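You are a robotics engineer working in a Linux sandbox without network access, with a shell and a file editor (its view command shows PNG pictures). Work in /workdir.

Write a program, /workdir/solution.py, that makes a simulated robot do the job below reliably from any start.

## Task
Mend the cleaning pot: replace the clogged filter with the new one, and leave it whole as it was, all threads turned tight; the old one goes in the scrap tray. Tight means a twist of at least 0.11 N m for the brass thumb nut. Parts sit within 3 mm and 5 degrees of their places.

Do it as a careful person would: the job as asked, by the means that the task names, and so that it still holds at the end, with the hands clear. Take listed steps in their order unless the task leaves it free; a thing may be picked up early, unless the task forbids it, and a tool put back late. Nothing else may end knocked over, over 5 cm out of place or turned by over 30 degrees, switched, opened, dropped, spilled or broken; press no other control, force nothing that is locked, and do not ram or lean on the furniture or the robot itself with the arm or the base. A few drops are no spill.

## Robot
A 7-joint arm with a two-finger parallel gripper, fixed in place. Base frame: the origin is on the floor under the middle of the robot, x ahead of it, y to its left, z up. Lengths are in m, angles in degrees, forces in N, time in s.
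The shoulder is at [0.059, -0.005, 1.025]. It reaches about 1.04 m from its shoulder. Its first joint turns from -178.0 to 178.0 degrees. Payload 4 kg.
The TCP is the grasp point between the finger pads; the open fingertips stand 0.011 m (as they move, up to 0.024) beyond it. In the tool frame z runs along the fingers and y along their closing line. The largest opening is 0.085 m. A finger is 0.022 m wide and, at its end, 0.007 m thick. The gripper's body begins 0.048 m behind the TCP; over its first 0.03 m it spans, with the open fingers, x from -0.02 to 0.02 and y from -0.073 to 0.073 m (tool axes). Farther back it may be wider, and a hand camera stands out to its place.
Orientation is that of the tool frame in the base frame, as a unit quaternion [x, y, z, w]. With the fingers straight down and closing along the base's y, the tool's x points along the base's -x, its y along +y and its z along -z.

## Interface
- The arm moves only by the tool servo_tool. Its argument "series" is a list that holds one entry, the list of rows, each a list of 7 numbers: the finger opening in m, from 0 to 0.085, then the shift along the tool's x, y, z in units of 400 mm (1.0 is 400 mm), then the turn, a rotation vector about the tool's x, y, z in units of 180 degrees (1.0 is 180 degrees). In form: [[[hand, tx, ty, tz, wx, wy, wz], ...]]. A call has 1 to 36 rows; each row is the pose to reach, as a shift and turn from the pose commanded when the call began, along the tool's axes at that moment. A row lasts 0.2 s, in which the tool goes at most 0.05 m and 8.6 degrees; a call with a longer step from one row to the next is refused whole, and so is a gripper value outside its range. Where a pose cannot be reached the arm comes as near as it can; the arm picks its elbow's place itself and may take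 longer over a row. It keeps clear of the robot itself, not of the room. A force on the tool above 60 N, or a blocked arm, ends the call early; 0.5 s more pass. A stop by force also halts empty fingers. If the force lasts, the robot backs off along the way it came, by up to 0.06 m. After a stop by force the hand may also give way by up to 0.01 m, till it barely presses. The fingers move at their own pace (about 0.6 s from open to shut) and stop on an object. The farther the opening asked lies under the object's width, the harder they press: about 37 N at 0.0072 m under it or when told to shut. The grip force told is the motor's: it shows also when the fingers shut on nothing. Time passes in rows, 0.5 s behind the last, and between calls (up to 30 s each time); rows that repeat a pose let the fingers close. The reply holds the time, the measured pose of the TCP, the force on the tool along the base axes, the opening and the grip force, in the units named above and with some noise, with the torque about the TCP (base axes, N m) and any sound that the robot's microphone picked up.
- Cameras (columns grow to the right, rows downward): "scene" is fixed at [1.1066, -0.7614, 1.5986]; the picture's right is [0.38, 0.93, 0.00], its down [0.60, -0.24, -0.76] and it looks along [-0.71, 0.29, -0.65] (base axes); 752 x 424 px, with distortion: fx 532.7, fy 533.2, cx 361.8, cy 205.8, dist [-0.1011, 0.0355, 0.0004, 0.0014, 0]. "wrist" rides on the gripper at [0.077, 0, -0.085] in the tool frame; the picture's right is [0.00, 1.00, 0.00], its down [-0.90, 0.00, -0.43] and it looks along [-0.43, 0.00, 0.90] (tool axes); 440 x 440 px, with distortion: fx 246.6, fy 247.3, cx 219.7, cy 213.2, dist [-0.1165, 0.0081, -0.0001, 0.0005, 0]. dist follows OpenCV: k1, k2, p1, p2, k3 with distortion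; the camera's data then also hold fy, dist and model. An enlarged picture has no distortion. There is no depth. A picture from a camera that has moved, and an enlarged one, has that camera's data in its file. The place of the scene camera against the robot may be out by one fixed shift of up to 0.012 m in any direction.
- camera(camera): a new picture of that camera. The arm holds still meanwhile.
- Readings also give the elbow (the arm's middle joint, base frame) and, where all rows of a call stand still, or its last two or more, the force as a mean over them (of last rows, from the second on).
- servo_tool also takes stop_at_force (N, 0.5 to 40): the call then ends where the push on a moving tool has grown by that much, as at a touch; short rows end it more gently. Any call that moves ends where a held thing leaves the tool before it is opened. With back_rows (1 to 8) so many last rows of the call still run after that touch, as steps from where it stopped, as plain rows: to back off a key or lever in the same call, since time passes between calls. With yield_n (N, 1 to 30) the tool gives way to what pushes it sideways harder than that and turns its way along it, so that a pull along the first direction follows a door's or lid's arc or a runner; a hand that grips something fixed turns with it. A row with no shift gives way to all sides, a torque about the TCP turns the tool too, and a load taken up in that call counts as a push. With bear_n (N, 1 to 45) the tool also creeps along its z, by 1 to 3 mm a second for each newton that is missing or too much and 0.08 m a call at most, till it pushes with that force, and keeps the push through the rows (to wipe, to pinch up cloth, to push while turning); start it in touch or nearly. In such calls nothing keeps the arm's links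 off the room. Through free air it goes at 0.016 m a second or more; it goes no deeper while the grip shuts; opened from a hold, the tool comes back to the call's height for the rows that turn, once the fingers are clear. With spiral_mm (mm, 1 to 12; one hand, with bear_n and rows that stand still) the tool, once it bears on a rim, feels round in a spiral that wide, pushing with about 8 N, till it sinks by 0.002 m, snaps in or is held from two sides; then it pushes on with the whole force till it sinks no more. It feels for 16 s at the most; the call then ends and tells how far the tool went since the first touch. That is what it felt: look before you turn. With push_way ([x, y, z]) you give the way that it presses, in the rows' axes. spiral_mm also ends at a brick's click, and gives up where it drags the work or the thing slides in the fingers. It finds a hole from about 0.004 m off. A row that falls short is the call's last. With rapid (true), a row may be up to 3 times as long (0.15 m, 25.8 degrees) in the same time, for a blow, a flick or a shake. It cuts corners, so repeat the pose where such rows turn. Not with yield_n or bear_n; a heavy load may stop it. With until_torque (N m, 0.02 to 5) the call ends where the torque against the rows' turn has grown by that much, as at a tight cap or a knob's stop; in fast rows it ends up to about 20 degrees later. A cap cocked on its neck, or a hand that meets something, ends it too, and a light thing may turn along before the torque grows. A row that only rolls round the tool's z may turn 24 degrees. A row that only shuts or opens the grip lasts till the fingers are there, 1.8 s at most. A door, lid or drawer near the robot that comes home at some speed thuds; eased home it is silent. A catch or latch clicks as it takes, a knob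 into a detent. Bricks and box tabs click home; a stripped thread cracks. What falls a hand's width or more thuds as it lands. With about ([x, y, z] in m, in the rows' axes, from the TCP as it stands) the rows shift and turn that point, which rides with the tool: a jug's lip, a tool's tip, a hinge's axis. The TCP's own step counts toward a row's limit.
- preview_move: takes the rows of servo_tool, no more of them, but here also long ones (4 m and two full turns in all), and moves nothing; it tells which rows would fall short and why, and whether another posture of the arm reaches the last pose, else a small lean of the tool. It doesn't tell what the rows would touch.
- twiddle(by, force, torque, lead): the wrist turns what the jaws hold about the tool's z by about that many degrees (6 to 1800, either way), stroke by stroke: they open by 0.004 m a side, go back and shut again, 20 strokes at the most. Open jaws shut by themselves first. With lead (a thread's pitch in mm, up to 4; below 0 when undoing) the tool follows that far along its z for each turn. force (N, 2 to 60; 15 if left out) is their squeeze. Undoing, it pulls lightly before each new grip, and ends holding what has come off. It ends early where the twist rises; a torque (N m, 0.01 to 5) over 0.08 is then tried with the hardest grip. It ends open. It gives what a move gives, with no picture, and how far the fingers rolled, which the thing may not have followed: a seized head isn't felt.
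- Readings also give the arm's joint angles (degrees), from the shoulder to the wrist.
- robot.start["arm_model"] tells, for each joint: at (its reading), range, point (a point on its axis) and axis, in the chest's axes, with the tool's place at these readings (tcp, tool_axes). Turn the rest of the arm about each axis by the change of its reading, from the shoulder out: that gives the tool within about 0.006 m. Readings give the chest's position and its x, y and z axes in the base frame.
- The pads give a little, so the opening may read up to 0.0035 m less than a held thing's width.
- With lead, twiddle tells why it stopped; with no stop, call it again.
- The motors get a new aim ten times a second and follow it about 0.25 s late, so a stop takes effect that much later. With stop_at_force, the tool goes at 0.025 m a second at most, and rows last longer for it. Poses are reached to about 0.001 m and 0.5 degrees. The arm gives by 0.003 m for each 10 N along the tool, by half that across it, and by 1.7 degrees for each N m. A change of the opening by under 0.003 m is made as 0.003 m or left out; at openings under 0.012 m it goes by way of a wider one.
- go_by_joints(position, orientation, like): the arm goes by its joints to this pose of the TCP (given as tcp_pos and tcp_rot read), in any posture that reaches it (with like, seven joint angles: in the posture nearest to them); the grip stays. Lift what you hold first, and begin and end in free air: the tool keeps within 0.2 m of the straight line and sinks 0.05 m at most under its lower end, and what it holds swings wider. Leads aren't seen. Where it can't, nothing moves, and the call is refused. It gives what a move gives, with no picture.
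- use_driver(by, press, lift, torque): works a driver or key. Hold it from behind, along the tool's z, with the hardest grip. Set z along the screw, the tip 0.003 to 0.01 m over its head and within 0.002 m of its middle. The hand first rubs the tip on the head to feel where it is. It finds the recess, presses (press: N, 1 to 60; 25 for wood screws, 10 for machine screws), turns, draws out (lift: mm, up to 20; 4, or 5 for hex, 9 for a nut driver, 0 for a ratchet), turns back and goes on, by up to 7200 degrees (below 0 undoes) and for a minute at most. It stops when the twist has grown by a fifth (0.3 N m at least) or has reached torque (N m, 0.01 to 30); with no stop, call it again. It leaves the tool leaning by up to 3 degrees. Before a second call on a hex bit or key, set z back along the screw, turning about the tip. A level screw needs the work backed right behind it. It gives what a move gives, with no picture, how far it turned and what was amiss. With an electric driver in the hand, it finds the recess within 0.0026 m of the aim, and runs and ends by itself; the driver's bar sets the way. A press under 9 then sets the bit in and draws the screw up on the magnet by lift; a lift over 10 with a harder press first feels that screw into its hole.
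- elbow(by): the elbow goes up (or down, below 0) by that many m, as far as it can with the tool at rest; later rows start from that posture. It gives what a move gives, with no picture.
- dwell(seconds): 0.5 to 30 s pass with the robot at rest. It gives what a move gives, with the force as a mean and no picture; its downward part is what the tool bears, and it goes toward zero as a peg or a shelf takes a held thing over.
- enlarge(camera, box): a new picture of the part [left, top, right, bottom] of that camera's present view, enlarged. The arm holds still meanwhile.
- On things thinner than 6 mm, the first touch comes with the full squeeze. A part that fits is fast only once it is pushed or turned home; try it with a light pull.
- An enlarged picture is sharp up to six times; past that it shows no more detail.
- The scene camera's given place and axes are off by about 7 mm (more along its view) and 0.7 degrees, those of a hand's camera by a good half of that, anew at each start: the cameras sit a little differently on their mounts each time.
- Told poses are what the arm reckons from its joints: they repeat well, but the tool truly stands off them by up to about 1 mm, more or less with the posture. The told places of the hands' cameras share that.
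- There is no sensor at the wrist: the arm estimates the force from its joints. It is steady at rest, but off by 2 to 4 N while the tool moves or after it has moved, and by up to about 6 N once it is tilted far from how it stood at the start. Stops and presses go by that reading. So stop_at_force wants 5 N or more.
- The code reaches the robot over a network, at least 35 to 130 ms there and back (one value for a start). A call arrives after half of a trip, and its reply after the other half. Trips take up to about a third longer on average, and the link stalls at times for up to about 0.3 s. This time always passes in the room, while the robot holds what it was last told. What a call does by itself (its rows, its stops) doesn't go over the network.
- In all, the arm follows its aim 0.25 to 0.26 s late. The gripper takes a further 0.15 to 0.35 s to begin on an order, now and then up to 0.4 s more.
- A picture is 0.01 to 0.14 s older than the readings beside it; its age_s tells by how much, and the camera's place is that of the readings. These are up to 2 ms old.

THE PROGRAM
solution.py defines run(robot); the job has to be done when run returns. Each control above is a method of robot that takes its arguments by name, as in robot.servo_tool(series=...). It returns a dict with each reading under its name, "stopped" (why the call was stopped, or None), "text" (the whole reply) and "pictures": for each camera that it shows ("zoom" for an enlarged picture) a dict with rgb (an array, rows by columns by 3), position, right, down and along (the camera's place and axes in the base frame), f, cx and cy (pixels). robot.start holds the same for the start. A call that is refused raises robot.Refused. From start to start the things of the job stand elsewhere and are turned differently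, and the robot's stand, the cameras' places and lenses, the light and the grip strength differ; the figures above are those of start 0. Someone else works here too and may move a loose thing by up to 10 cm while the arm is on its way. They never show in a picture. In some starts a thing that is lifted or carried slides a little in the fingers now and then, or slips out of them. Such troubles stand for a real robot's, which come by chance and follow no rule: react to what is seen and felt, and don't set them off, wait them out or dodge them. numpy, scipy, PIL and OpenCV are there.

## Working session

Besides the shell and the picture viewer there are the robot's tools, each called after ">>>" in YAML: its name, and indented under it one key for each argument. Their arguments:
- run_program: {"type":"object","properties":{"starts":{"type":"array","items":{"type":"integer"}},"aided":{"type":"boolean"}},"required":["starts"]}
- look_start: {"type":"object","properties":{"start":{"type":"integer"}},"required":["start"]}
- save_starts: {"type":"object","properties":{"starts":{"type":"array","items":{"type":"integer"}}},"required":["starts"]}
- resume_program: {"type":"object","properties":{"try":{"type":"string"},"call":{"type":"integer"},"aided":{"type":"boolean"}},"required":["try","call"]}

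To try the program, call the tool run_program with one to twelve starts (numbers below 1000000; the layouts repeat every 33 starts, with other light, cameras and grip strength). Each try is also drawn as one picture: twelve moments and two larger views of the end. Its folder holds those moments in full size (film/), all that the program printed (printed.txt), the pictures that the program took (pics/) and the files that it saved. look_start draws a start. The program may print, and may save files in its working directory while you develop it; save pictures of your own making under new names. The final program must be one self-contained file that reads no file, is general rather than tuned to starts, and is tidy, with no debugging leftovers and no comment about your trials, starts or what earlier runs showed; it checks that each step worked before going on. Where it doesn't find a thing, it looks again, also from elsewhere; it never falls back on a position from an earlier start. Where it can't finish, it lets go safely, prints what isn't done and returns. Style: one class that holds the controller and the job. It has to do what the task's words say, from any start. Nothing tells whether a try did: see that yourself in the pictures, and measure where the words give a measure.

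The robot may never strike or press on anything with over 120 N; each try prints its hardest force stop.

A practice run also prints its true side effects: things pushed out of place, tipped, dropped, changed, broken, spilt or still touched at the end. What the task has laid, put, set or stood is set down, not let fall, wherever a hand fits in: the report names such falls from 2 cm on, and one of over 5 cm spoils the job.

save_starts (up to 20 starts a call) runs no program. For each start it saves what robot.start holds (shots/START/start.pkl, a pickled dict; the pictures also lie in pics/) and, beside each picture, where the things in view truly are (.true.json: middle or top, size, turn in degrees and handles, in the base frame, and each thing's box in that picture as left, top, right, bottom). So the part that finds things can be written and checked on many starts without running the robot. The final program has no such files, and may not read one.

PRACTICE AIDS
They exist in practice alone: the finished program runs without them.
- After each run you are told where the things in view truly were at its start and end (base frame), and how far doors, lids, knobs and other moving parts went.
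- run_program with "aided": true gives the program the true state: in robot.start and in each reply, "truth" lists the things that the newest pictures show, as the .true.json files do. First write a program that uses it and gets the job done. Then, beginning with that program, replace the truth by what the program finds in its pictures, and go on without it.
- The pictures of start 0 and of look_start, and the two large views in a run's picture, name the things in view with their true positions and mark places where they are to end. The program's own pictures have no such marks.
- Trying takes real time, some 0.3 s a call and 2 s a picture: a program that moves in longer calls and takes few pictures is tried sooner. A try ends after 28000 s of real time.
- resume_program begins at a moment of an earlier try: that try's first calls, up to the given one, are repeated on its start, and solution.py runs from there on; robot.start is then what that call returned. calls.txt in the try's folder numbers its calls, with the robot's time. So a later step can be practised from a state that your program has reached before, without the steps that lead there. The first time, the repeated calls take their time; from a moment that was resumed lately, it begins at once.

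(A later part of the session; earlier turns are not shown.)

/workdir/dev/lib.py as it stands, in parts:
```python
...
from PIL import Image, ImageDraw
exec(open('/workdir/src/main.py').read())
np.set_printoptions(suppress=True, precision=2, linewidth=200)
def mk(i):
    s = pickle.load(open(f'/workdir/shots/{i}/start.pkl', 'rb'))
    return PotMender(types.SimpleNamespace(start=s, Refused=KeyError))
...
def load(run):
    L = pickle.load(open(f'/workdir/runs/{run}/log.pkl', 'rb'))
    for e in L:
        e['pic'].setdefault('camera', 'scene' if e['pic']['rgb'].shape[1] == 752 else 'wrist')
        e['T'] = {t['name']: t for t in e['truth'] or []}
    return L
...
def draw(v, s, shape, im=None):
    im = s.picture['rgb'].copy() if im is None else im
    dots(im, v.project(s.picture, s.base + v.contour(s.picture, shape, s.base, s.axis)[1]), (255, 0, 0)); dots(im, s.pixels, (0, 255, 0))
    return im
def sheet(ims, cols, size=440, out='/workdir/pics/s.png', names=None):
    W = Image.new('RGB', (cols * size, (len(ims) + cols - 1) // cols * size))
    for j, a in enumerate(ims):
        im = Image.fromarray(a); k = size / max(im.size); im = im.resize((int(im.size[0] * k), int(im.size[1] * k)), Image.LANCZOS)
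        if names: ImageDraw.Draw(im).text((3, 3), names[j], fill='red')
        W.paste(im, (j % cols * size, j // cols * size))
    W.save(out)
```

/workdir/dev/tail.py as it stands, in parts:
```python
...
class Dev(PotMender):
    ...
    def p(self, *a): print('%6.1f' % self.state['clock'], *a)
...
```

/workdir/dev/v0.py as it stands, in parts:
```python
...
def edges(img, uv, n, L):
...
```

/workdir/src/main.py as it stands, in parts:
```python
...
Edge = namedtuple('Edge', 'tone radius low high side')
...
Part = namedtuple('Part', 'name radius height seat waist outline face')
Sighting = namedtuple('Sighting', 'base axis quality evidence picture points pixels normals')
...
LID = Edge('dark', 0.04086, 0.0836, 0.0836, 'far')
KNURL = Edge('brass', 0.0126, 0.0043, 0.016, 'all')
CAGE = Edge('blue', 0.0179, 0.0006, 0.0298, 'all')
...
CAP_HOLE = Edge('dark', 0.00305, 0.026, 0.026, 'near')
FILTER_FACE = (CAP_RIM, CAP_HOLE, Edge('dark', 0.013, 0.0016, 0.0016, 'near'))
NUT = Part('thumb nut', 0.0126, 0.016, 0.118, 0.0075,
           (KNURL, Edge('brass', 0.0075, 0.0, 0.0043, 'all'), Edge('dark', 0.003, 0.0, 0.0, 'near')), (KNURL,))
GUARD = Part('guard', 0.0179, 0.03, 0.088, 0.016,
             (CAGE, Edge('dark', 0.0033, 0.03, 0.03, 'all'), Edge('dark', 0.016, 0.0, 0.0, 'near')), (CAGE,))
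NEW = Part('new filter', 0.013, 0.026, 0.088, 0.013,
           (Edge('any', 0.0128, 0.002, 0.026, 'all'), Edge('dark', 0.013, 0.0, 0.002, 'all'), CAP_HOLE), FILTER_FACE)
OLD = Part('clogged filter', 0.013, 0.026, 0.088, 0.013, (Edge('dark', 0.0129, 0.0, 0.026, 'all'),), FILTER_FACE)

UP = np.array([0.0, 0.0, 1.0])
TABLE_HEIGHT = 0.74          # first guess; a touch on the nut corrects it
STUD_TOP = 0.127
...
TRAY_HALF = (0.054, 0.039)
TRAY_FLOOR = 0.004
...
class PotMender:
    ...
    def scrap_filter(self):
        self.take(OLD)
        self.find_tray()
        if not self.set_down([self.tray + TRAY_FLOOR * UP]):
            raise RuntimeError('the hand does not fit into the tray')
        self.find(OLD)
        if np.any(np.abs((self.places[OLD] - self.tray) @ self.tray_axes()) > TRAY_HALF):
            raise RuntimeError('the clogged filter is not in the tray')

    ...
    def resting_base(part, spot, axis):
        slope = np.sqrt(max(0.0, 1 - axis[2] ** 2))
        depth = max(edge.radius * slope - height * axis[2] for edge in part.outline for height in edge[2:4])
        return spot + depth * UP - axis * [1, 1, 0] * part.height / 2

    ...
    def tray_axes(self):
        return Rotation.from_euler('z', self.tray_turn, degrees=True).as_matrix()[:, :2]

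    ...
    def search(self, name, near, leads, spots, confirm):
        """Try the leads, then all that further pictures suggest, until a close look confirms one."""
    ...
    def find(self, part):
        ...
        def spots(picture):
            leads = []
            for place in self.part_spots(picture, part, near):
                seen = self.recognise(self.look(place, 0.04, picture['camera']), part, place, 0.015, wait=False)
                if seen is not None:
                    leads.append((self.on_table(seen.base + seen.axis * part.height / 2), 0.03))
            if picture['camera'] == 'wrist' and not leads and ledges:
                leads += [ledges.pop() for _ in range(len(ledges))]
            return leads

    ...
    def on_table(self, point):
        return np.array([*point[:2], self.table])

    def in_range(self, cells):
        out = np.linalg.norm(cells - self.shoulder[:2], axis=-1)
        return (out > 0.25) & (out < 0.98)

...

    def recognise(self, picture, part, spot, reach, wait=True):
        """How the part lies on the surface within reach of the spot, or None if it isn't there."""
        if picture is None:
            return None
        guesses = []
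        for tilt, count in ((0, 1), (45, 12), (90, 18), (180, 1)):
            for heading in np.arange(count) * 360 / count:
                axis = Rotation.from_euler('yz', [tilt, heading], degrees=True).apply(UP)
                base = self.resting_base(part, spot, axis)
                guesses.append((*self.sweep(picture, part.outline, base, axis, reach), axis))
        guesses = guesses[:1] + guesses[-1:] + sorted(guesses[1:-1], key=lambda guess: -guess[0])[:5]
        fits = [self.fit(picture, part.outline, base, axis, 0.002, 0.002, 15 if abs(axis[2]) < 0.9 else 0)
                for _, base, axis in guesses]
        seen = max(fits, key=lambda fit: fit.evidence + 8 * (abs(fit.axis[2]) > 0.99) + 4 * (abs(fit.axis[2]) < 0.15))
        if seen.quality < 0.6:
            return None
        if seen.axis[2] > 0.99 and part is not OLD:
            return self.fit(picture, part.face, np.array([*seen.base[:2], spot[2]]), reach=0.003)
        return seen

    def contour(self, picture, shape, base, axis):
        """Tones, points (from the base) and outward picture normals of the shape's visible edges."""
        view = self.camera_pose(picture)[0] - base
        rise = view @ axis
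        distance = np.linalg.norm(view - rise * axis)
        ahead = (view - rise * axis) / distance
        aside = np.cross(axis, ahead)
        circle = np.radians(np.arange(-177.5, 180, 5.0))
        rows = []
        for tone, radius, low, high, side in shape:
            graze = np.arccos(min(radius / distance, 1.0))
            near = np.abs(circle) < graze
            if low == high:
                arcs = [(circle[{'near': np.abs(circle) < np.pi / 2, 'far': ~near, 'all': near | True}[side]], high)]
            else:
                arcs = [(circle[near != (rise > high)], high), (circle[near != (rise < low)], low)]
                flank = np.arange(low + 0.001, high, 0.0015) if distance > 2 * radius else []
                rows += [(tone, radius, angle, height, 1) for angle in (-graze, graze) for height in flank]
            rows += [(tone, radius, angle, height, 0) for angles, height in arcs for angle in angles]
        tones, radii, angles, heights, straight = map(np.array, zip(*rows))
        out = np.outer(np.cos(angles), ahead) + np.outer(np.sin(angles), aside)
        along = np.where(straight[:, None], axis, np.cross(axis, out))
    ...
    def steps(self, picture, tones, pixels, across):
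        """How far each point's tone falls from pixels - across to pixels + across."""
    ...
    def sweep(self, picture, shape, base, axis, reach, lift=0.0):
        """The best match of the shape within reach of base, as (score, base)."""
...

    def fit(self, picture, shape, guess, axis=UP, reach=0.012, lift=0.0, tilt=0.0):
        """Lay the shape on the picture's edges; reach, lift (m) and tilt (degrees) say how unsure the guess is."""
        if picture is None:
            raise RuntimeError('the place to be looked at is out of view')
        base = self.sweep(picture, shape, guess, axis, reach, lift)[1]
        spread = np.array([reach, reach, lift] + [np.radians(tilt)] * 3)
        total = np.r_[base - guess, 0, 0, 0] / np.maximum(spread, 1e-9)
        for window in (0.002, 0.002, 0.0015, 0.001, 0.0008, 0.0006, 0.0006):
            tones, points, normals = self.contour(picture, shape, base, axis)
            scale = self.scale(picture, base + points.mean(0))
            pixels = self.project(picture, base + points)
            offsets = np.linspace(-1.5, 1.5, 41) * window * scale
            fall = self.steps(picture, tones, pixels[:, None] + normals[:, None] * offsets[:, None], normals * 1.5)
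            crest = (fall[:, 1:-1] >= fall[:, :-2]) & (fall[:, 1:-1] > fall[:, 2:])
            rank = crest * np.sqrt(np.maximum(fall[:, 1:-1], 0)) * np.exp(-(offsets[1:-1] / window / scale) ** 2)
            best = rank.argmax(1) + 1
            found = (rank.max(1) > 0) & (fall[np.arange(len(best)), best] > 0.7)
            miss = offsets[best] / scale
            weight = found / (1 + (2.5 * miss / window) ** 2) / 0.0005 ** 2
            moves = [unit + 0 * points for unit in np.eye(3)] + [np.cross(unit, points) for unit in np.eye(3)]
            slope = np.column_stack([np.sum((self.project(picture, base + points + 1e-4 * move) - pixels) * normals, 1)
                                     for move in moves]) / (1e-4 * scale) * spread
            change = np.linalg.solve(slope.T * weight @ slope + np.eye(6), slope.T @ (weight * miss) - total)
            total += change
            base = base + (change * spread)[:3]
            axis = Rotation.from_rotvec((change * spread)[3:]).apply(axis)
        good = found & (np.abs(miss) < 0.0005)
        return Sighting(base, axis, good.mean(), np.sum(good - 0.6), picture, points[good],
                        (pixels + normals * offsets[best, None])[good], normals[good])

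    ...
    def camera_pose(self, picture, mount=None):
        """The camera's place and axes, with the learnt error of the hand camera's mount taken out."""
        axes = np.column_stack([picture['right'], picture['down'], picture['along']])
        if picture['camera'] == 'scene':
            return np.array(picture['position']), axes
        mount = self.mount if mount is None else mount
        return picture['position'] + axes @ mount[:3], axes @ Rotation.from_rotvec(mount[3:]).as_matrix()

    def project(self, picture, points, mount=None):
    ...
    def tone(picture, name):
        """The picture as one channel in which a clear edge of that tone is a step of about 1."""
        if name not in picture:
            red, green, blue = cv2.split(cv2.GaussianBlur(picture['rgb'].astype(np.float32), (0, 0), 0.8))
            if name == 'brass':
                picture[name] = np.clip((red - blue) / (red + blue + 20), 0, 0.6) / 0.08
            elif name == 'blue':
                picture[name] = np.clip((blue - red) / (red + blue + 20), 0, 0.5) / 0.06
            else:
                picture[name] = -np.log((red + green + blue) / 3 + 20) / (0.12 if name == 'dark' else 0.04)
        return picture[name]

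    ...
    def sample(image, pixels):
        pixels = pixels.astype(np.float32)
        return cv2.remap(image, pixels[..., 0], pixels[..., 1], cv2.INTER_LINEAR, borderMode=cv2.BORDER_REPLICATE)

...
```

View /workdir/pics/s.png

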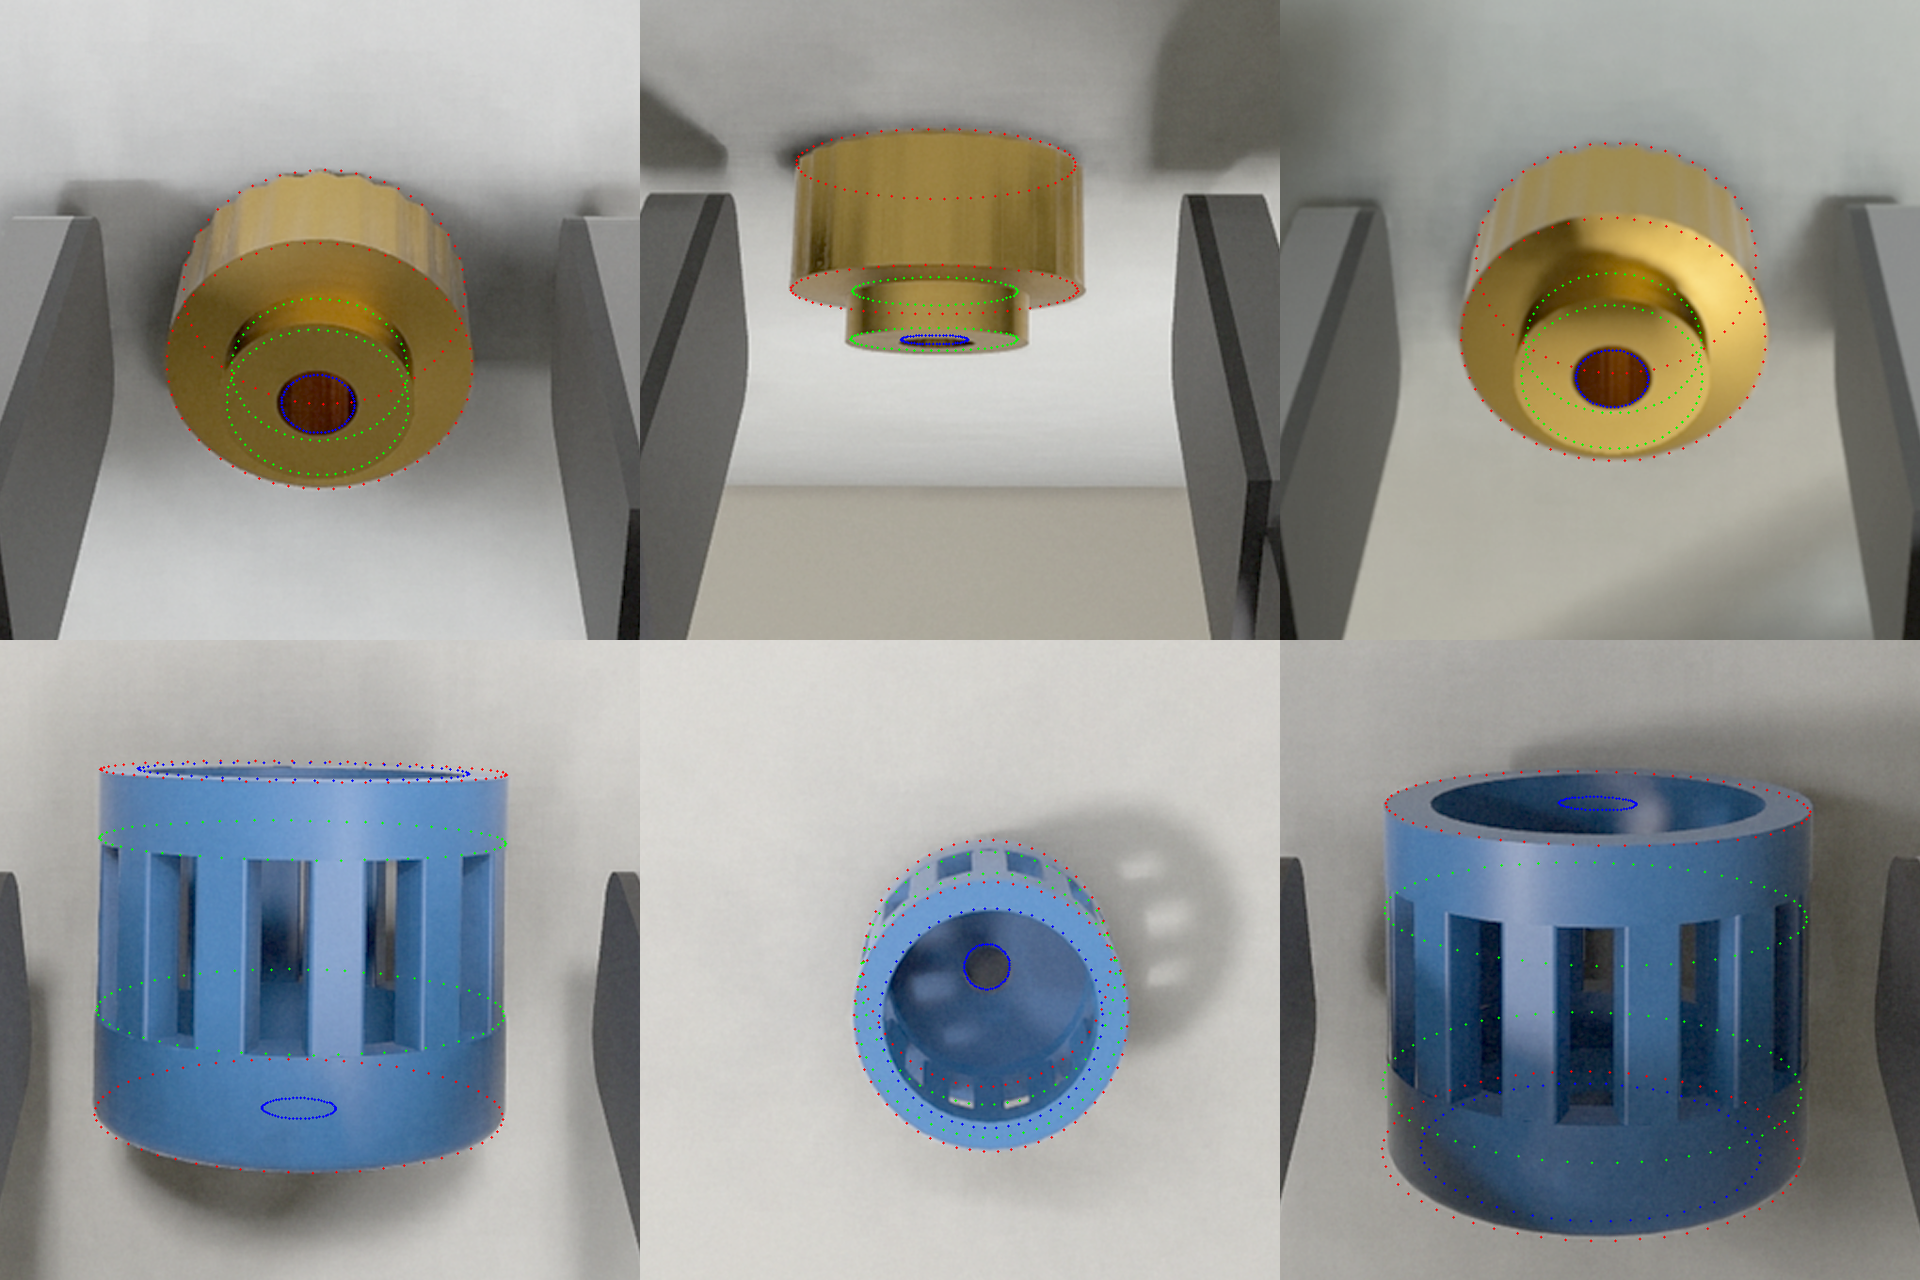

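```bash
cd /workdir; cp src/main.py dev/main_020.py; python - <<'E'
s=open('src/main.py').read()
a=s.index("NUT = Part('thumb nut'"); b=s.index("UP = np.array")
s=s[:a]+'''NUT = Part('thumb nut', 0.0126, 0.016, 0.118, 0.0075,
           (KNURL, Edge('any', 0.008, 0.0, 0.0043, 'all'), Edge('any', 0.0032, 0.0, 0.0, 'all')), (KNURL,))
GUARD = Part('guard', 0.0179, 0.03, 0.088, 0.016,
             (CAGE, Edge('any', 0.0033, 0.03, 0.03, 'all'), Edge('dark', 0.014, 0.0, 0.0, 'all'),
              Edge('any', 0.018, 0.006, 0.006, 'near'), Edge('any', 0.018, 0.021, 0.021, 'near')), (CAGE,))
NEW = Part('new filter', 0.013, 0.026, 0.088, 0.013,
           (Edge('any', 0.0128, 0.002, 0.026, 'all'), Edge('black', 0.013, 0.0, 0.002, 'all'), CAP_HOLE), FILTER_FACE)
OLD = Part('clogged filter', 0.013, 0.026, 0.088, 0.013, (Edge('dark', 0.0129, 0.0, 0.026, 'all'),), FILTER_FACE)

'''+s[b:]
a=s.index("    def recognise("); b=s.index("    def contour(")
s=s[:a]+'''    def recognise(self, picture, part, spot, reach):
        """How the part lies on the surface within reach of the spot, or None if it isn't there."""
        if picture is None:
            return None
        fits = []
        for tilt, count, best, handicap in ((0, 1, 1, 0), (180, 1, 1, 0), (90, 30, 8, 0), (50, 12, 2, 20)):
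            axes = Rotation.from_euler('yz', [(tilt, 360 * k / count) for k in range(count)], degrees=True).apply(UP)
            guesses = [(*self.sweep(picture, part.outline, self.resting_base(part, spot, axis), axis, reach), axis)
                       for axis in axes]
            for _, base, axis in sorted(guesses, key=lambda guess: -guess[0])[:best]:
                sway = (15, 15, 15) if handicap else (0, 0, 10)
                seen = self.fit(picture, part.outline, base, axis, 0.002, 0.0002 * handicap, sway)
                fits.append((seen.evidence - handicap, seen))
        seen = max(fits, key=lambda fit: fit[0])[1]
        if seen.quality < 0.5:
            return None
        if seen.axis[2] > 0.99 and part is not OLD:
            return self.fit(picture, part.face, seen.base, reach=0.003)
        return seen

'''+s[b:]
s=s.replace('''reach=0.012, lift=0.0, tilt=0.0):
        """Lay the shape on the picture's edges; reach, lift (m) and tilt (degrees) say how unsure the guess is."""''','''reach=0.012, lift=0.0, sway=(0, 0, 0)):
        """Lay the shape on the picture's edges; reach, lift (m) and sway (degrees) say how unsure the guess is."""''')
s=s.replace("spread = np.array([reach, reach, lift] + [np.radians(tilt)] * 3)","spread = np.array([reach, reach, lift, *np.radians(sway)])")
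s=s.replace('''        good = found & (np.abs(miss) < 0.0005)
        return Sighting(base, axis, good.mean(), np.sum(good - 0.6), picture, points[good],
                        (pixels + normals * offsets[best, None])[good], normals[good])''','''        edges = pixels + normals * offsets[best, None]
        skew = np.abs(self.steps(picture, tones, edges[:, None], normals[:, ::-1] * [1.5, -1.5]))[:, 0]
        good = found & (np.abs(miss) < 0.0005) & ((tones != 'any') | (fall[np.arange(len(best)), best] > 2 * skew))
        return Sighting(base, axis, good.mean(), np.sum(good - 0.45), picture, points[good], edges[good], normals[good])''')
s=s.replace("/ (0.12 if name == 'dark' else 0.04)","/ {'any': 0.04, 'dark': 0.12, 'black': 0.3}[name]")
s=s.replace(", 0.015, wait=False)",", 0.015)")
open('src/main.py','w').write(s)
E
cd dev; cat > ev.py <<'E'
from lib import *
from multiprocessing import Pool
D=pickle.load(open('/workdir/dev/ds.pkl','rb'))
P={p.name:p for p in (NUT,GUARD,NEW,OLD)}
def present(d): return d['T'] is not None and np.abs(np.array(d['T']['centre'][:2])-d['spot'][:2]).max()<d['reach']+0.012
def one(i):
    d=D[i]; v=mk(int(d['run'].split('start')[1])%33); v.mount=d['mount']; v.table=d['table']; v.pot=d['pot']; part=P[d['name']]
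    if d['tray']: v.tray,v.tray_turn=d['tray']
    if d['r']: v.state=d['r']
    t=time.time(); s=v.recognise(dict(d['pic']),part,d['spot'],d['reach']); t=time.time()-t
    im=draw(v,s,part.outline) if s else d['pic']['rgb']
    if s is None: return i,('MISS' if present(d) else 'ok'),'',im,t
    if not present(d): return i,'FALSE','q%.2f e%.0f'%(s.quality,s.evidence),im,t
    T=d['T']; c=s.base+s.axis*part.height/2; err=np.linalg.norm(c-T['centre'])*1000; tilt=np.degrees(np.arccos(np.clip(s.axis[2],-1,1)))
    dh=(np.degrees(np.arctan2(s.axis[1],s.axis[0]))-T['yaw']-90+90)%180-90 if T['tilt']==90 else 0
    scene=d['pic']['camera']=='scene'
    ok=err<(22 if scene else 3.5) and (scene or abs(tilt-T['tilt'])<12 and abs(dh)<8)
    return i,'ok' if ok else 'WRONG','q%.2f e%.0f err%.1f tilt%.0f/%d dh%.0f'%(s.quality,s.evidence,err,tilt,T['tilt'],dh),im,t
if __name__=='__main__':
    sel=eval('lambda d:'+sys.argv[1]); I=[i for i,d in enumerate(D) if sel(d)]
    with Pool(2) as p: R=p.map(one,I)
    bad=[r for r in R if r[1]!='ok']; print(len(R),'bad',len(bad),'time %.1f'%np.mean([r[4] for r in R]))
    for r in (R if len(sys.argv)>2 else bad): d=D[r[0]]; print(r[0],d['run'],d['j'],d['name'],d['pic']['camera'],r[1],r[2],d['T'] and d['T']['tilt'])
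    S=(R if len(sys.argv)>2 else bad)[:48]
    if S: sheet([r[3] for r in S],8 if len(S)>24 else 6,240 if len(S)>24 else 320,names=['%d %s %s'%(r[0],D[r[0]]['name'][:5],r[1]) for r in S])
E
export OMP_NUM_THREADS=1; time python ev.py "present(d)"
```

```text
179 bad 3 time 1.7
305 020_start19 29 guard wrist MISS  0
336 020_start22 41 guard scene MISS  180
371 020_start23 59 new filter scene MISS  180
real	2m42.281s
user	4m57.952s
sys	0m11.309s
```

```bash
cd /workdir/dev; export OMP_NUM_THREADS=1; cp ../pics/s.png ../pics/s1.png; time python ev.py "present(d) and d['T']['tilt']>10 and d['pic']['camera']=='wrist' and d['name']!='thumb nut'" all | cut -c1-120
```

```text
51 bad 0 time 2.0
124 020_start10 16 new filter wrist ok q0.88 e62 err1.0 tilt90/90 dh-0 90
130 020_start10 28 new filter wrist ok q0.68 e33 err0.3 tilt90/90 dh-0 90
131 020_start10 30 new filter wrist ok q0.79 e56 err0.5 tilt90/90 dh-0 90
132 020_start10 32 new filter wrist ok q0.81 e65 err0.6 tilt90/90 dh-0 90
133 020_start10 34 new filter wrist ok q0.78 e55 err0.6 tilt90/90 dh-0 90
134 020_start10 36 new filter wrist ok q0.80 e58 err0.6 tilt90/90 dh-0 90
135 020_start10 38 new filter wrist ok q0.80 e57 err0.5 tilt90/90 dh-0 90
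136 020_start10 40 new filter wrist ok q0.79 e58 err0.6 tilt90/90 dh-0 90
137 020_start10 42 new filter wrist ok q0.77 e53 err0.3 tilt90/90 dh-0 90
312 020_start19 39 guard wrist ok q0.90 e115 err0.5 tilt180/180 dh0 180
313 020_start19 44 guard wrist ok q0.71 e60 err0.6 tilt90/90 dh-0 90
314 020_start19 49 guard wrist ok q0.70 e64 err1.2 tilt90/90 dh-1 90
315 020_start19 51 guard wrist ok q0.67 e55 err1.3 tilt90/90 dh-0 90
316 020_start19 53 guard wrist ok q0.68 e55 err1.2 tilt90/90 dh-0 90
317 020_start19 55 guard wrist ok q0.68 e56 err1.0 tilt90/90 dh-0 90
321 020_start19 65 guard wrist ok q0.81 e92 err0.8 tilt90/90 dh0 90
322 020_start19 70 guard wrist ok q0.74 e65 err1.3 tilt90/90 dh-0 90
323 020_start19 75 guard wrist ok q0.74 e73 err0.9 tilt90/90 dh-0 90
324 020_start19 77 guard wrist ok q0.74 e66 err0.7 tilt90/90 dh0 90
332 020_start22 31 guard wrist ok q0.86 e105 err1.5 tilt90/90 dh0 90
337 020_start22 43 guard wrist ok q0.89 e111 err1.3 tilt180/180 dh0 180
338 020_start22 44 guard wrist ok q0.92 e99 err1.9 tilt180/180 dh0 180
339 020_start22 49 guard wrist ok q0.72 e62 err1.4 tilt90/90 dh-1 90
340 020_start22 51 guard wrist ok q0.67 e50 err1.1 tilt90/90 dh-1 90
341 020_start22 59 guard wrist ok q0.88 e109 err1.5 tilt180/180 dh0 180
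342 020_start22 64 guard wrist ok q0.71 e60 err0.6 tilt90/90 dh0 90
343 020_start22 69 guard wrist ok q0.87 e105 err2.6 tilt180/172 dh0 172
344 020_start22 74 guard wrist ok q0.72 e62 err1.2 tilt90/90 dh-0 90
345 020_start22 79 guard wrist ok q0.88 e109 err0.8 tilt180/180 dh0 180
346 020_start22 84 guard wrist ok q0.56 e24 err1.6 tilt90/90 dh-0 90
357 020_start23 21 new filter wrist ok q0.84 e57 err2.1 tilt90/90 dh-0 90
358 020_start23 23 new filter wrist ok q0.84 e56 err2.1 tilt90/90 dh-0 90
359 020_start23 28 new filter wrist ok q0.88 e68 err0.6 tilt90/90 dh-1 90
360 020_start23 33 new filter wrist ok q0.63 e33 err2.4 tilt90/90 dh-1 90
361 020_start23 35 new filter wrist ok q0.71 e48 err0.5 tilt90/90 dh0 90
367 020_start23 47 new filter wrist ok q0.66 e31 err1.4 tilt90/90 dh-1 90
368 020_start23 49 new filter wrist ok q0.67 e32 err1.5 tilt90/90 dh-0 90
369 020_start23 54 new filter wrist ok q0.67 e40 err1.2 tilt90/90 dh0 90
374 020_start23 63 new filter wrist ok q0.96 e90 err1.9 tilt180/180 dh0 180
377 020_start23 66 new filter wrist ok q0.96 e91 err0.6 tilt180/180 dh0 180
378 020_start23 71 new filter wrist ok q0.71 e48 err1.4 tilt90/90 dh-1 90
379 020_start23 76 new filter wrist ok q0.63 e32 err2.2 tilt90/90 dh-1 90
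380 020_start23 78 new filter wrist ok q0.72 e49 err0.9 tilt90/90 dh-0 90
381 020_start23 80 new filter wrist ok q0.63 e33 err2.3 tilt90/90 dh-1 90
382 020_start23 82 new filter wrist ok q0.70 e46 err0.6 tilt90/90 dh-0 90
383 020_start23 84 new filter wrist ok q0.70 e45 err1.0 tilt90/90 dh-0 90
384 020_start23 86 new filter wrist ok q0.64 e34 err2.3 tilt90/90 dh-1 90
409 020_start6 25 new filter wrist ok q0.79 e66 err1.4 tilt90/90 dh-0 90
417 020_start6 34 new filter wrist ok q0.76 e46 err1.6 tilt90/90 dh-1 90
418 020_start6 39 new filter wrist ok q0.77 e56 err0.7 tilt90/90 dh1 90
424 020_start6 51 new filter wrist ok q0.67 e40 err2.2 tilt90/90 dh-0 90
real	0m58.739s
user	1m34.465s
sys	0m10.440s
```

View /workdir/pics/s.png

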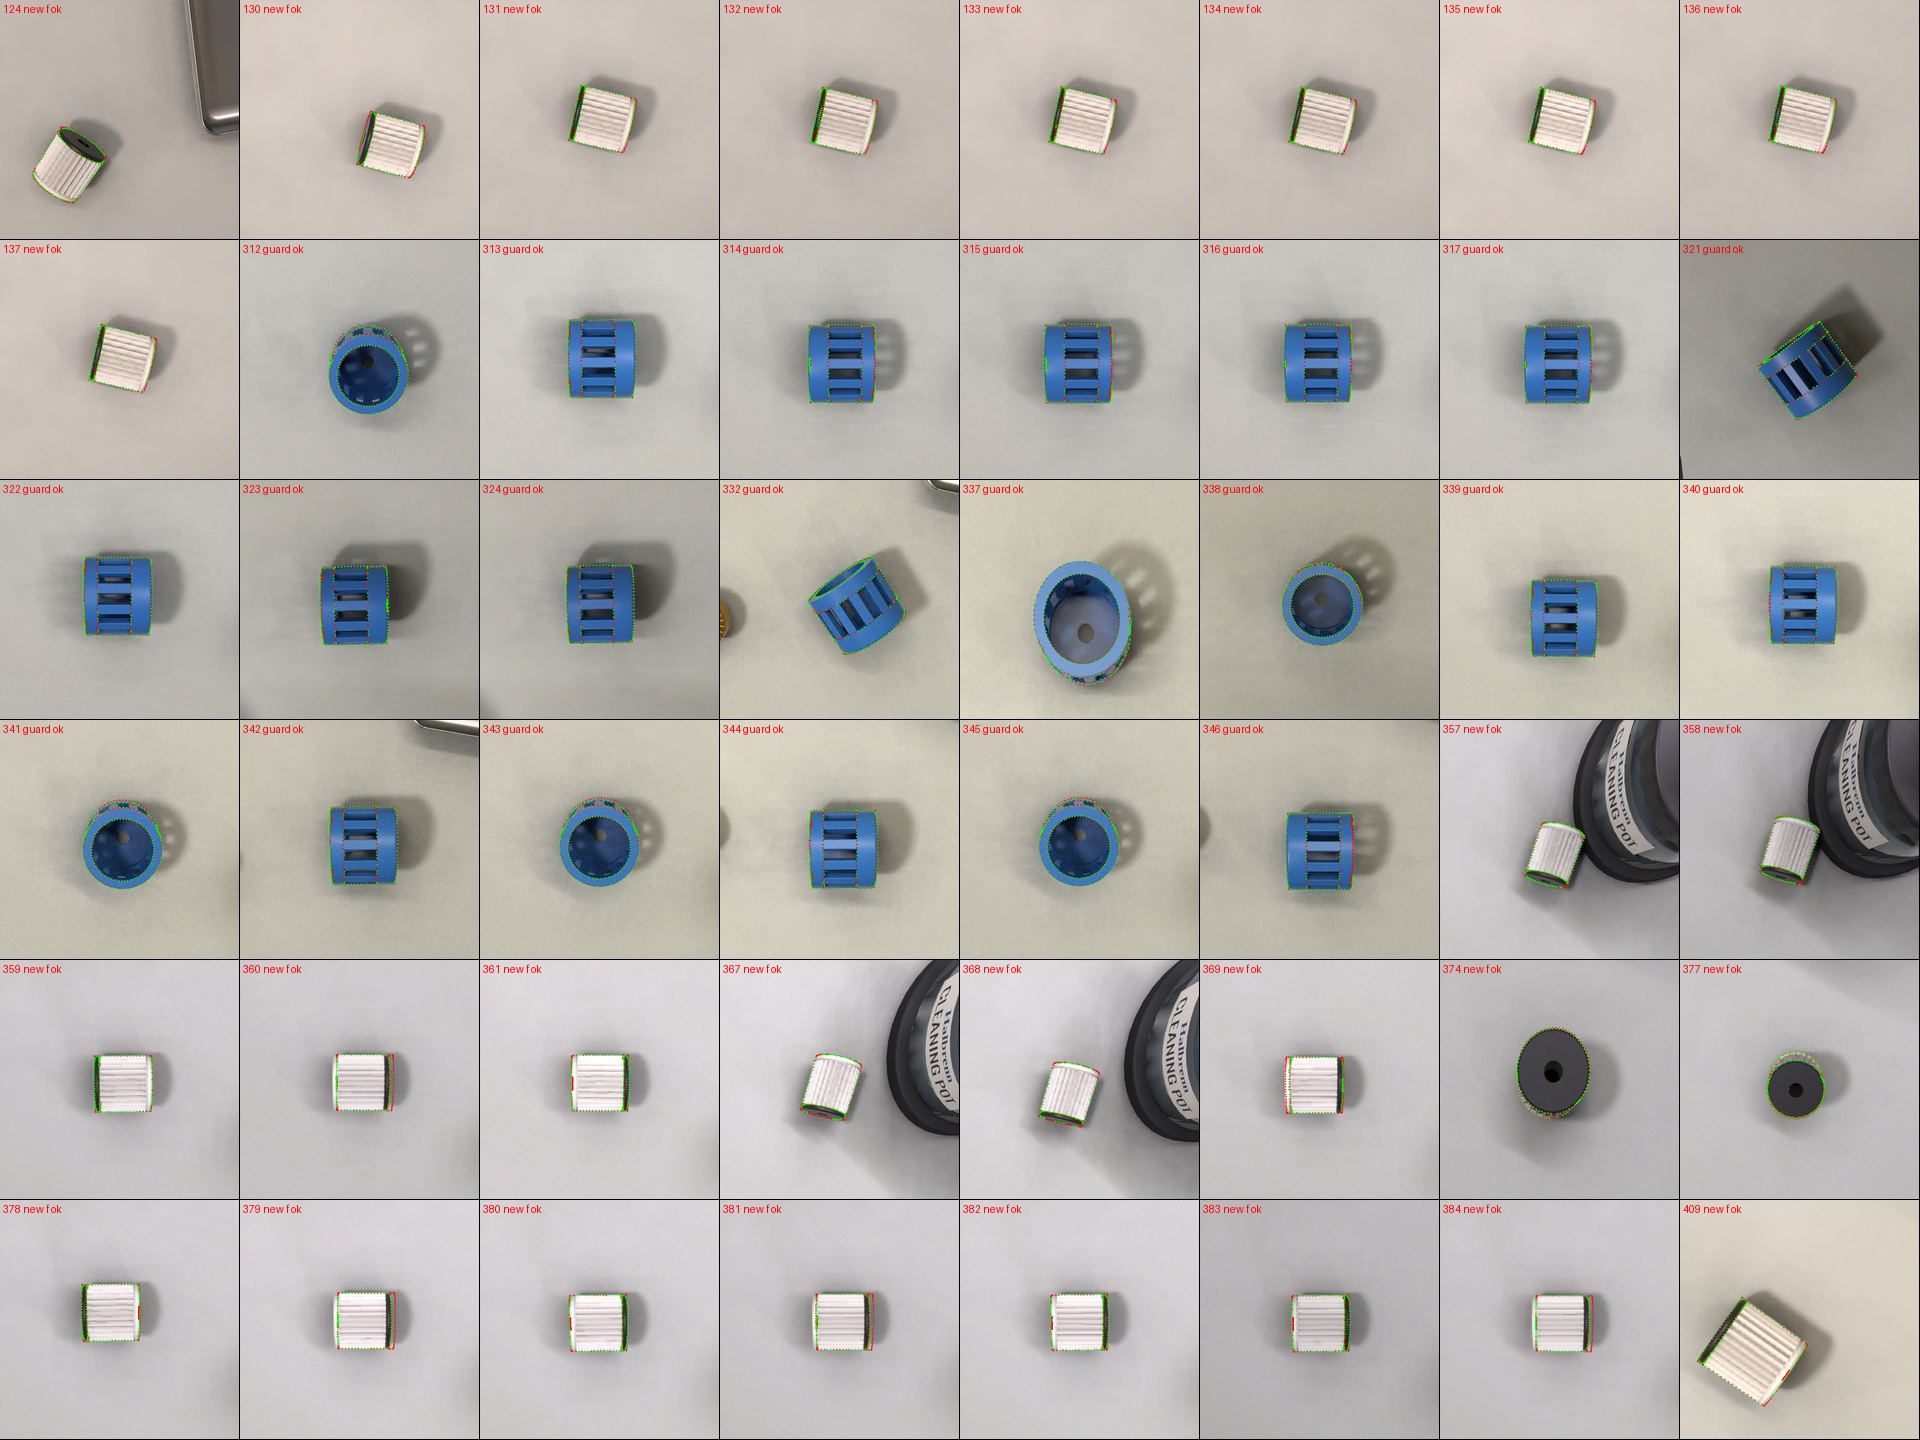

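View /workdir/pics/s1.png

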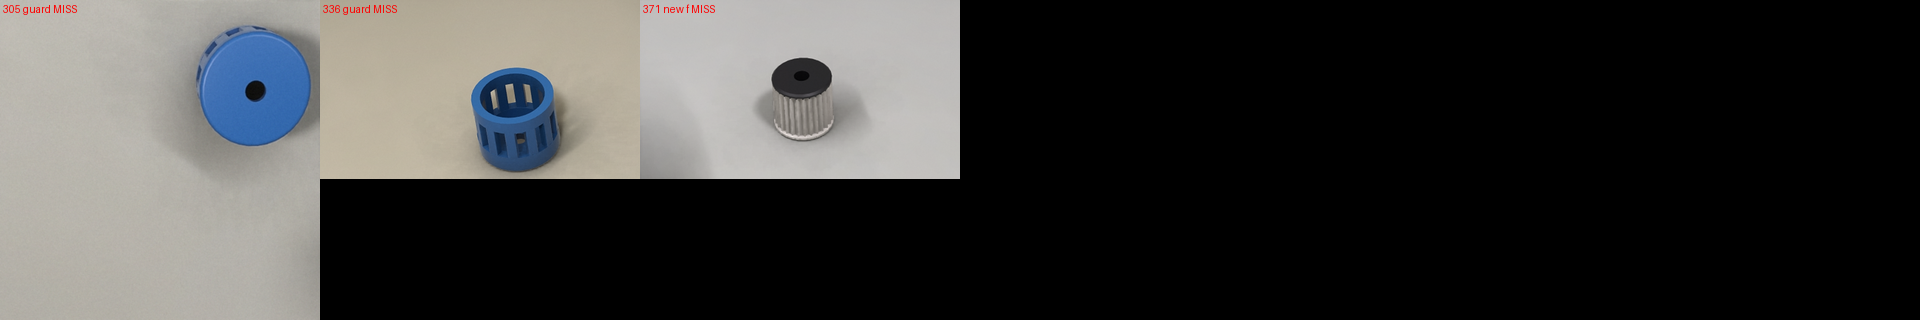

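```bash
cd /workdir; python - <<'E'
s=open('src/main.py').read()
a=s.index("    def recognise("); b=s.index("    def contour(")
s=s[:a]+'''    def recognise(self, picture, part, spot, reach):
        """How the part lies within reach of the spot, or None if it isn't there."""
        if picture is None:
            return None
        seen = self.best_pose(picture, part, spot, reach)
        if seen.quality > 0.3:
            seen = self.best_pose(picture, part, self.surface(self.middle(part, seen), spot), 0.01)
        if seen.quality < 0.55:
            return None
        if seen.axis[2] > 0.99 and part is not OLD:
            return self.fit(picture, part.face, seen.base, reach=0.003)
        return seen

    def best_pose(self, picture, part, spot, reach):
        """The best match among the ways to rest there: upright, upside down, lying or leaning on something."""
        fits = []
        for tilt, count, tried, leaning in ((0, 1, 1, 0), (180, 1, 1, 0), (90, 24, 6, 0), (50, 10, 2, 1)):
            axes = Rotation.from_euler('yz', [(tilt, 360 * k / count) for k in range(count)], degrees=True).apply(UP)
            guesses = [(*self.sweep(picture, part.outline, self.resting_base(part, spot, axis), axis, reach), axis)
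                       for axis in axes]
            for _, base, axis in sorted(guesses, key=lambda guess: -guess[0])[:tried]:
                seen = self.fit(picture, part.outline, base, axis, 0.003, 0.004 * leaning, (15 * leaning,) * 2 + (10,))
                fits.append((seen.evidence - 20 * leaning, seen))
        return max(fits, key=lambda fit: fit[0])[1]

    @staticmethod
    def middle(part, seen):
        return seen.base + seen.axis * part.height / 2

'''+s[b:]
s=s.replace('''    def in_range(self, cells):''','''    def surface(self, point, level):
        """The point put on what a part there rests on: the tray's floor, else that level's lid or the table."""
        if level[2] > self.table + LID.high / 2:
            return np.array([*point[:2], level[2]])
        return self.on_table(point) + TRAY_FLOOR * UP * self.in_tray(point)

    def in_tray(self, point):
        return self.tray is not None and np.all(np.abs((point - self.tray) @ self.tray_axes()) < TRAY_HALF)

    def in_range(self, cells):''')
s=s.replace("        if np.any(np.abs((self.places[OLD] - self.tray) @ self.tray_axes()) > TRAY_HALF):","        if not self.in_tray(self.places[OLD]):")
open('src/main.py','w').write(s)
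E
cd dev; export OMP_NUM_THREADS=1; time python ev.py "True"
```

```text
425 bad 16 time 2.2
43 017_start0 14 new filter scene FALSE q0.58 e29 0
54 017_start7 13 new filter scene FALSE q0.61 e30 0
58 018_start0 12 new filter scene FALSE q0.55 e22 0
80 018_start3 12 new filter scene FALSE q0.57 e17 0
89 018_start3 52 new filter scene FALSE q0.61 e34 0
109 020_start1 27 thumb nut wrist FALSE q0.57 e28 180
166 020_start13 90 thumb nut wrist FALSE q0.55 e23 None
195 020_start13 171 thumb nut wrist FALSE q0.55 e24 None
305 020_start19 29 guard wrist MISS  0
311 020_start19 38 guard scene FALSE q0.69 e62 180
336 020_start22 41 guard scene MISS  180
360 020_start23 33 new filter wrist MISS  90
369 020_start23 54 new filter wrist MISS  90
407 020_start6 22 new filter scene FALSE q0.57 e25 90
408 020_start6 23 new filter wrist FALSE q0.60 e27 90
421 020_start6 48 new filter scene FALSE q0.56 e23 90
real	8m8.267s
user	14m51.318s
sys	0m49.530s
```

View /workdir/pics/s.png

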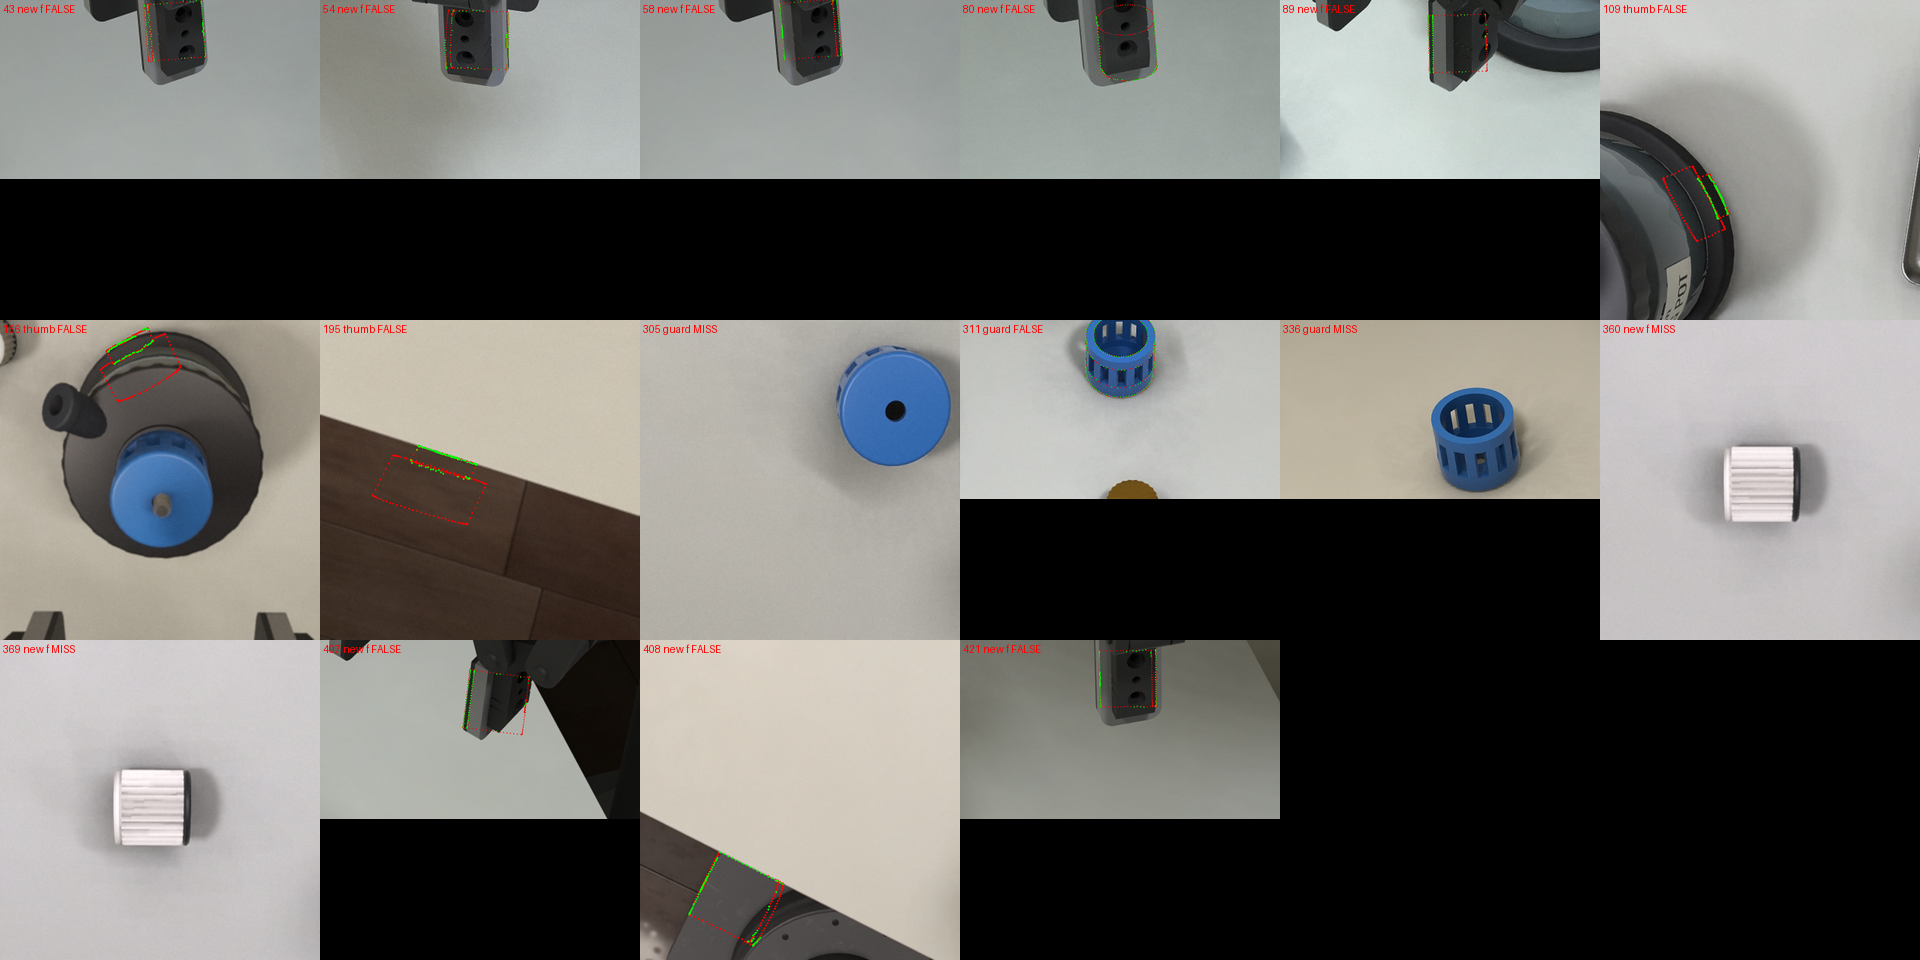

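```bash
cd /workdir; python - <<'E'
s=open('src/main.py').read()
s=s.replace('''        if seen.quality < 0.55:
            return None
        if seen.axis[2] > 0.99 and part is not OLD:''','''        if seen.quality < 0.55 or not self.has_colour(part, seen):
            return None
        if seen.axis[2] > 0.99 and part is not OLD:''')
s=s.replace('''    @staticmethod
    def middle(part, seen):''','''    def colour(self, part, seen):
        """The warmth and the lightness of the sighted body's wall and top, against the table's."""
        body = part.outline[0]
        first = np.cross(seen.axis, [0.6, 0.48, 0.64])
        out = Rotation.from_rotvec(np.outer(np.arange(0, 360, 10), seen.axis), degrees=True).apply(
            first / np.linalg.norm(first))
        rings = [(body.radius, body.low + share * (body.high - body.low), out) for share in (0.3, 0.5, 0.7, 0.9)]
        rings.append((0.6 * body.radius, body.high, seen.axis + 0 * out))
        points = seen.base + np.vstack([radius * out + height * seen.axis for radius, height, _ in rings])
        sight = self.camera_pose(seen.picture)[0] - seen.base
        facing = np.vstack([normals for _, _, normals in rings]) @ sight / np.linalg.norm(sight)
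        pixels = self.project(seen.picture, points[facing > 0.6 * facing.max()])
        rgb = seen.picture['rgb']
        red, green, blue = np.median(self.sample(rgb, pixels[None])[0], 0) / np.percentile(rgb, 75, axis=(0, 1))
        return (red - blue) / (red + blue + 0.1), (red + green + blue) / 3

    def has_colour(self, part, seen):
        self.last = self.colour(part, seen)
        return True

    @staticmethod
    def middle(part, seen):''')
s=s.replace('''            if low == high:
                arcs = [(circle[{''','''            if low == high and radius < shape[0].radius - 0.001 and abs(rise - high) < 0.2 * distance:
                continue
            if low == high:
                arcs = [(circle[{''')
open('src/main.py','w').write(s)
E
cd dev; python - <<'E'
s=open('ev.py').read()
s=s.replace("    if not present(d): return i,'FALSE','q%.2f e%.0f'%(s.quality,s.evidence),im,t","    col=' warm %.2f light %.2f'%v.colour(part,s)\n    if not present(d): return i,'FALSE','q%.2f e%.0f'%(s.quality,s.evidence)+col,im,t").replace("T['tilt'],dh),im,t","T['tilt'],dh)+col,im,t")
open('ev.py','w').write(s)
E
export OMP_NUM_THREADS=1; sed -i 's/sel=eval(.lambda d:.+sys.argv\[1\]); I=\[i for i,d in enumerate(D) if sel(d)\]/sel=eval("lambda i,d:"+sys.argv[1]); I=[i for i,d in enumerate(D) if sel(i,d)]/' ev.py; python ev.py "present(d) or i in (43,54,58,80,89,109,166,195,407,408,421)" all > ev.txt; python - <<'E'
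import re,collections,numpy as np
G=collections.defaultdict(list)
for l in open('/workdir/dev/ev.txt'):
    if ' ok ' not in l: print(l.strip()); continue
    m=re.search(r'\d+ \S+ \d+ (.*) (wrist|scene) ok q(\S+) e(\S+) err(\S+) .*warm (\S+) light (\S+) (\d+)',l)
    G[(m[1],m[2],m[8])].append([float(m[k]) for k in (3,5,6,7)])
np.set_printoptions(precision=2,suppress=True)
for k,v in sorted(G.items()): v=np.array(v); print(k,len(v),'q/err/warm/light min',v.min(0),'max',v.max(0))
E
```

```text
190 bad 7 time 2.1Traceback (most recent call last):
  File "<stdin>", line 6, in <module>
TypeError: 'NoneType' object is not subscriptable
```

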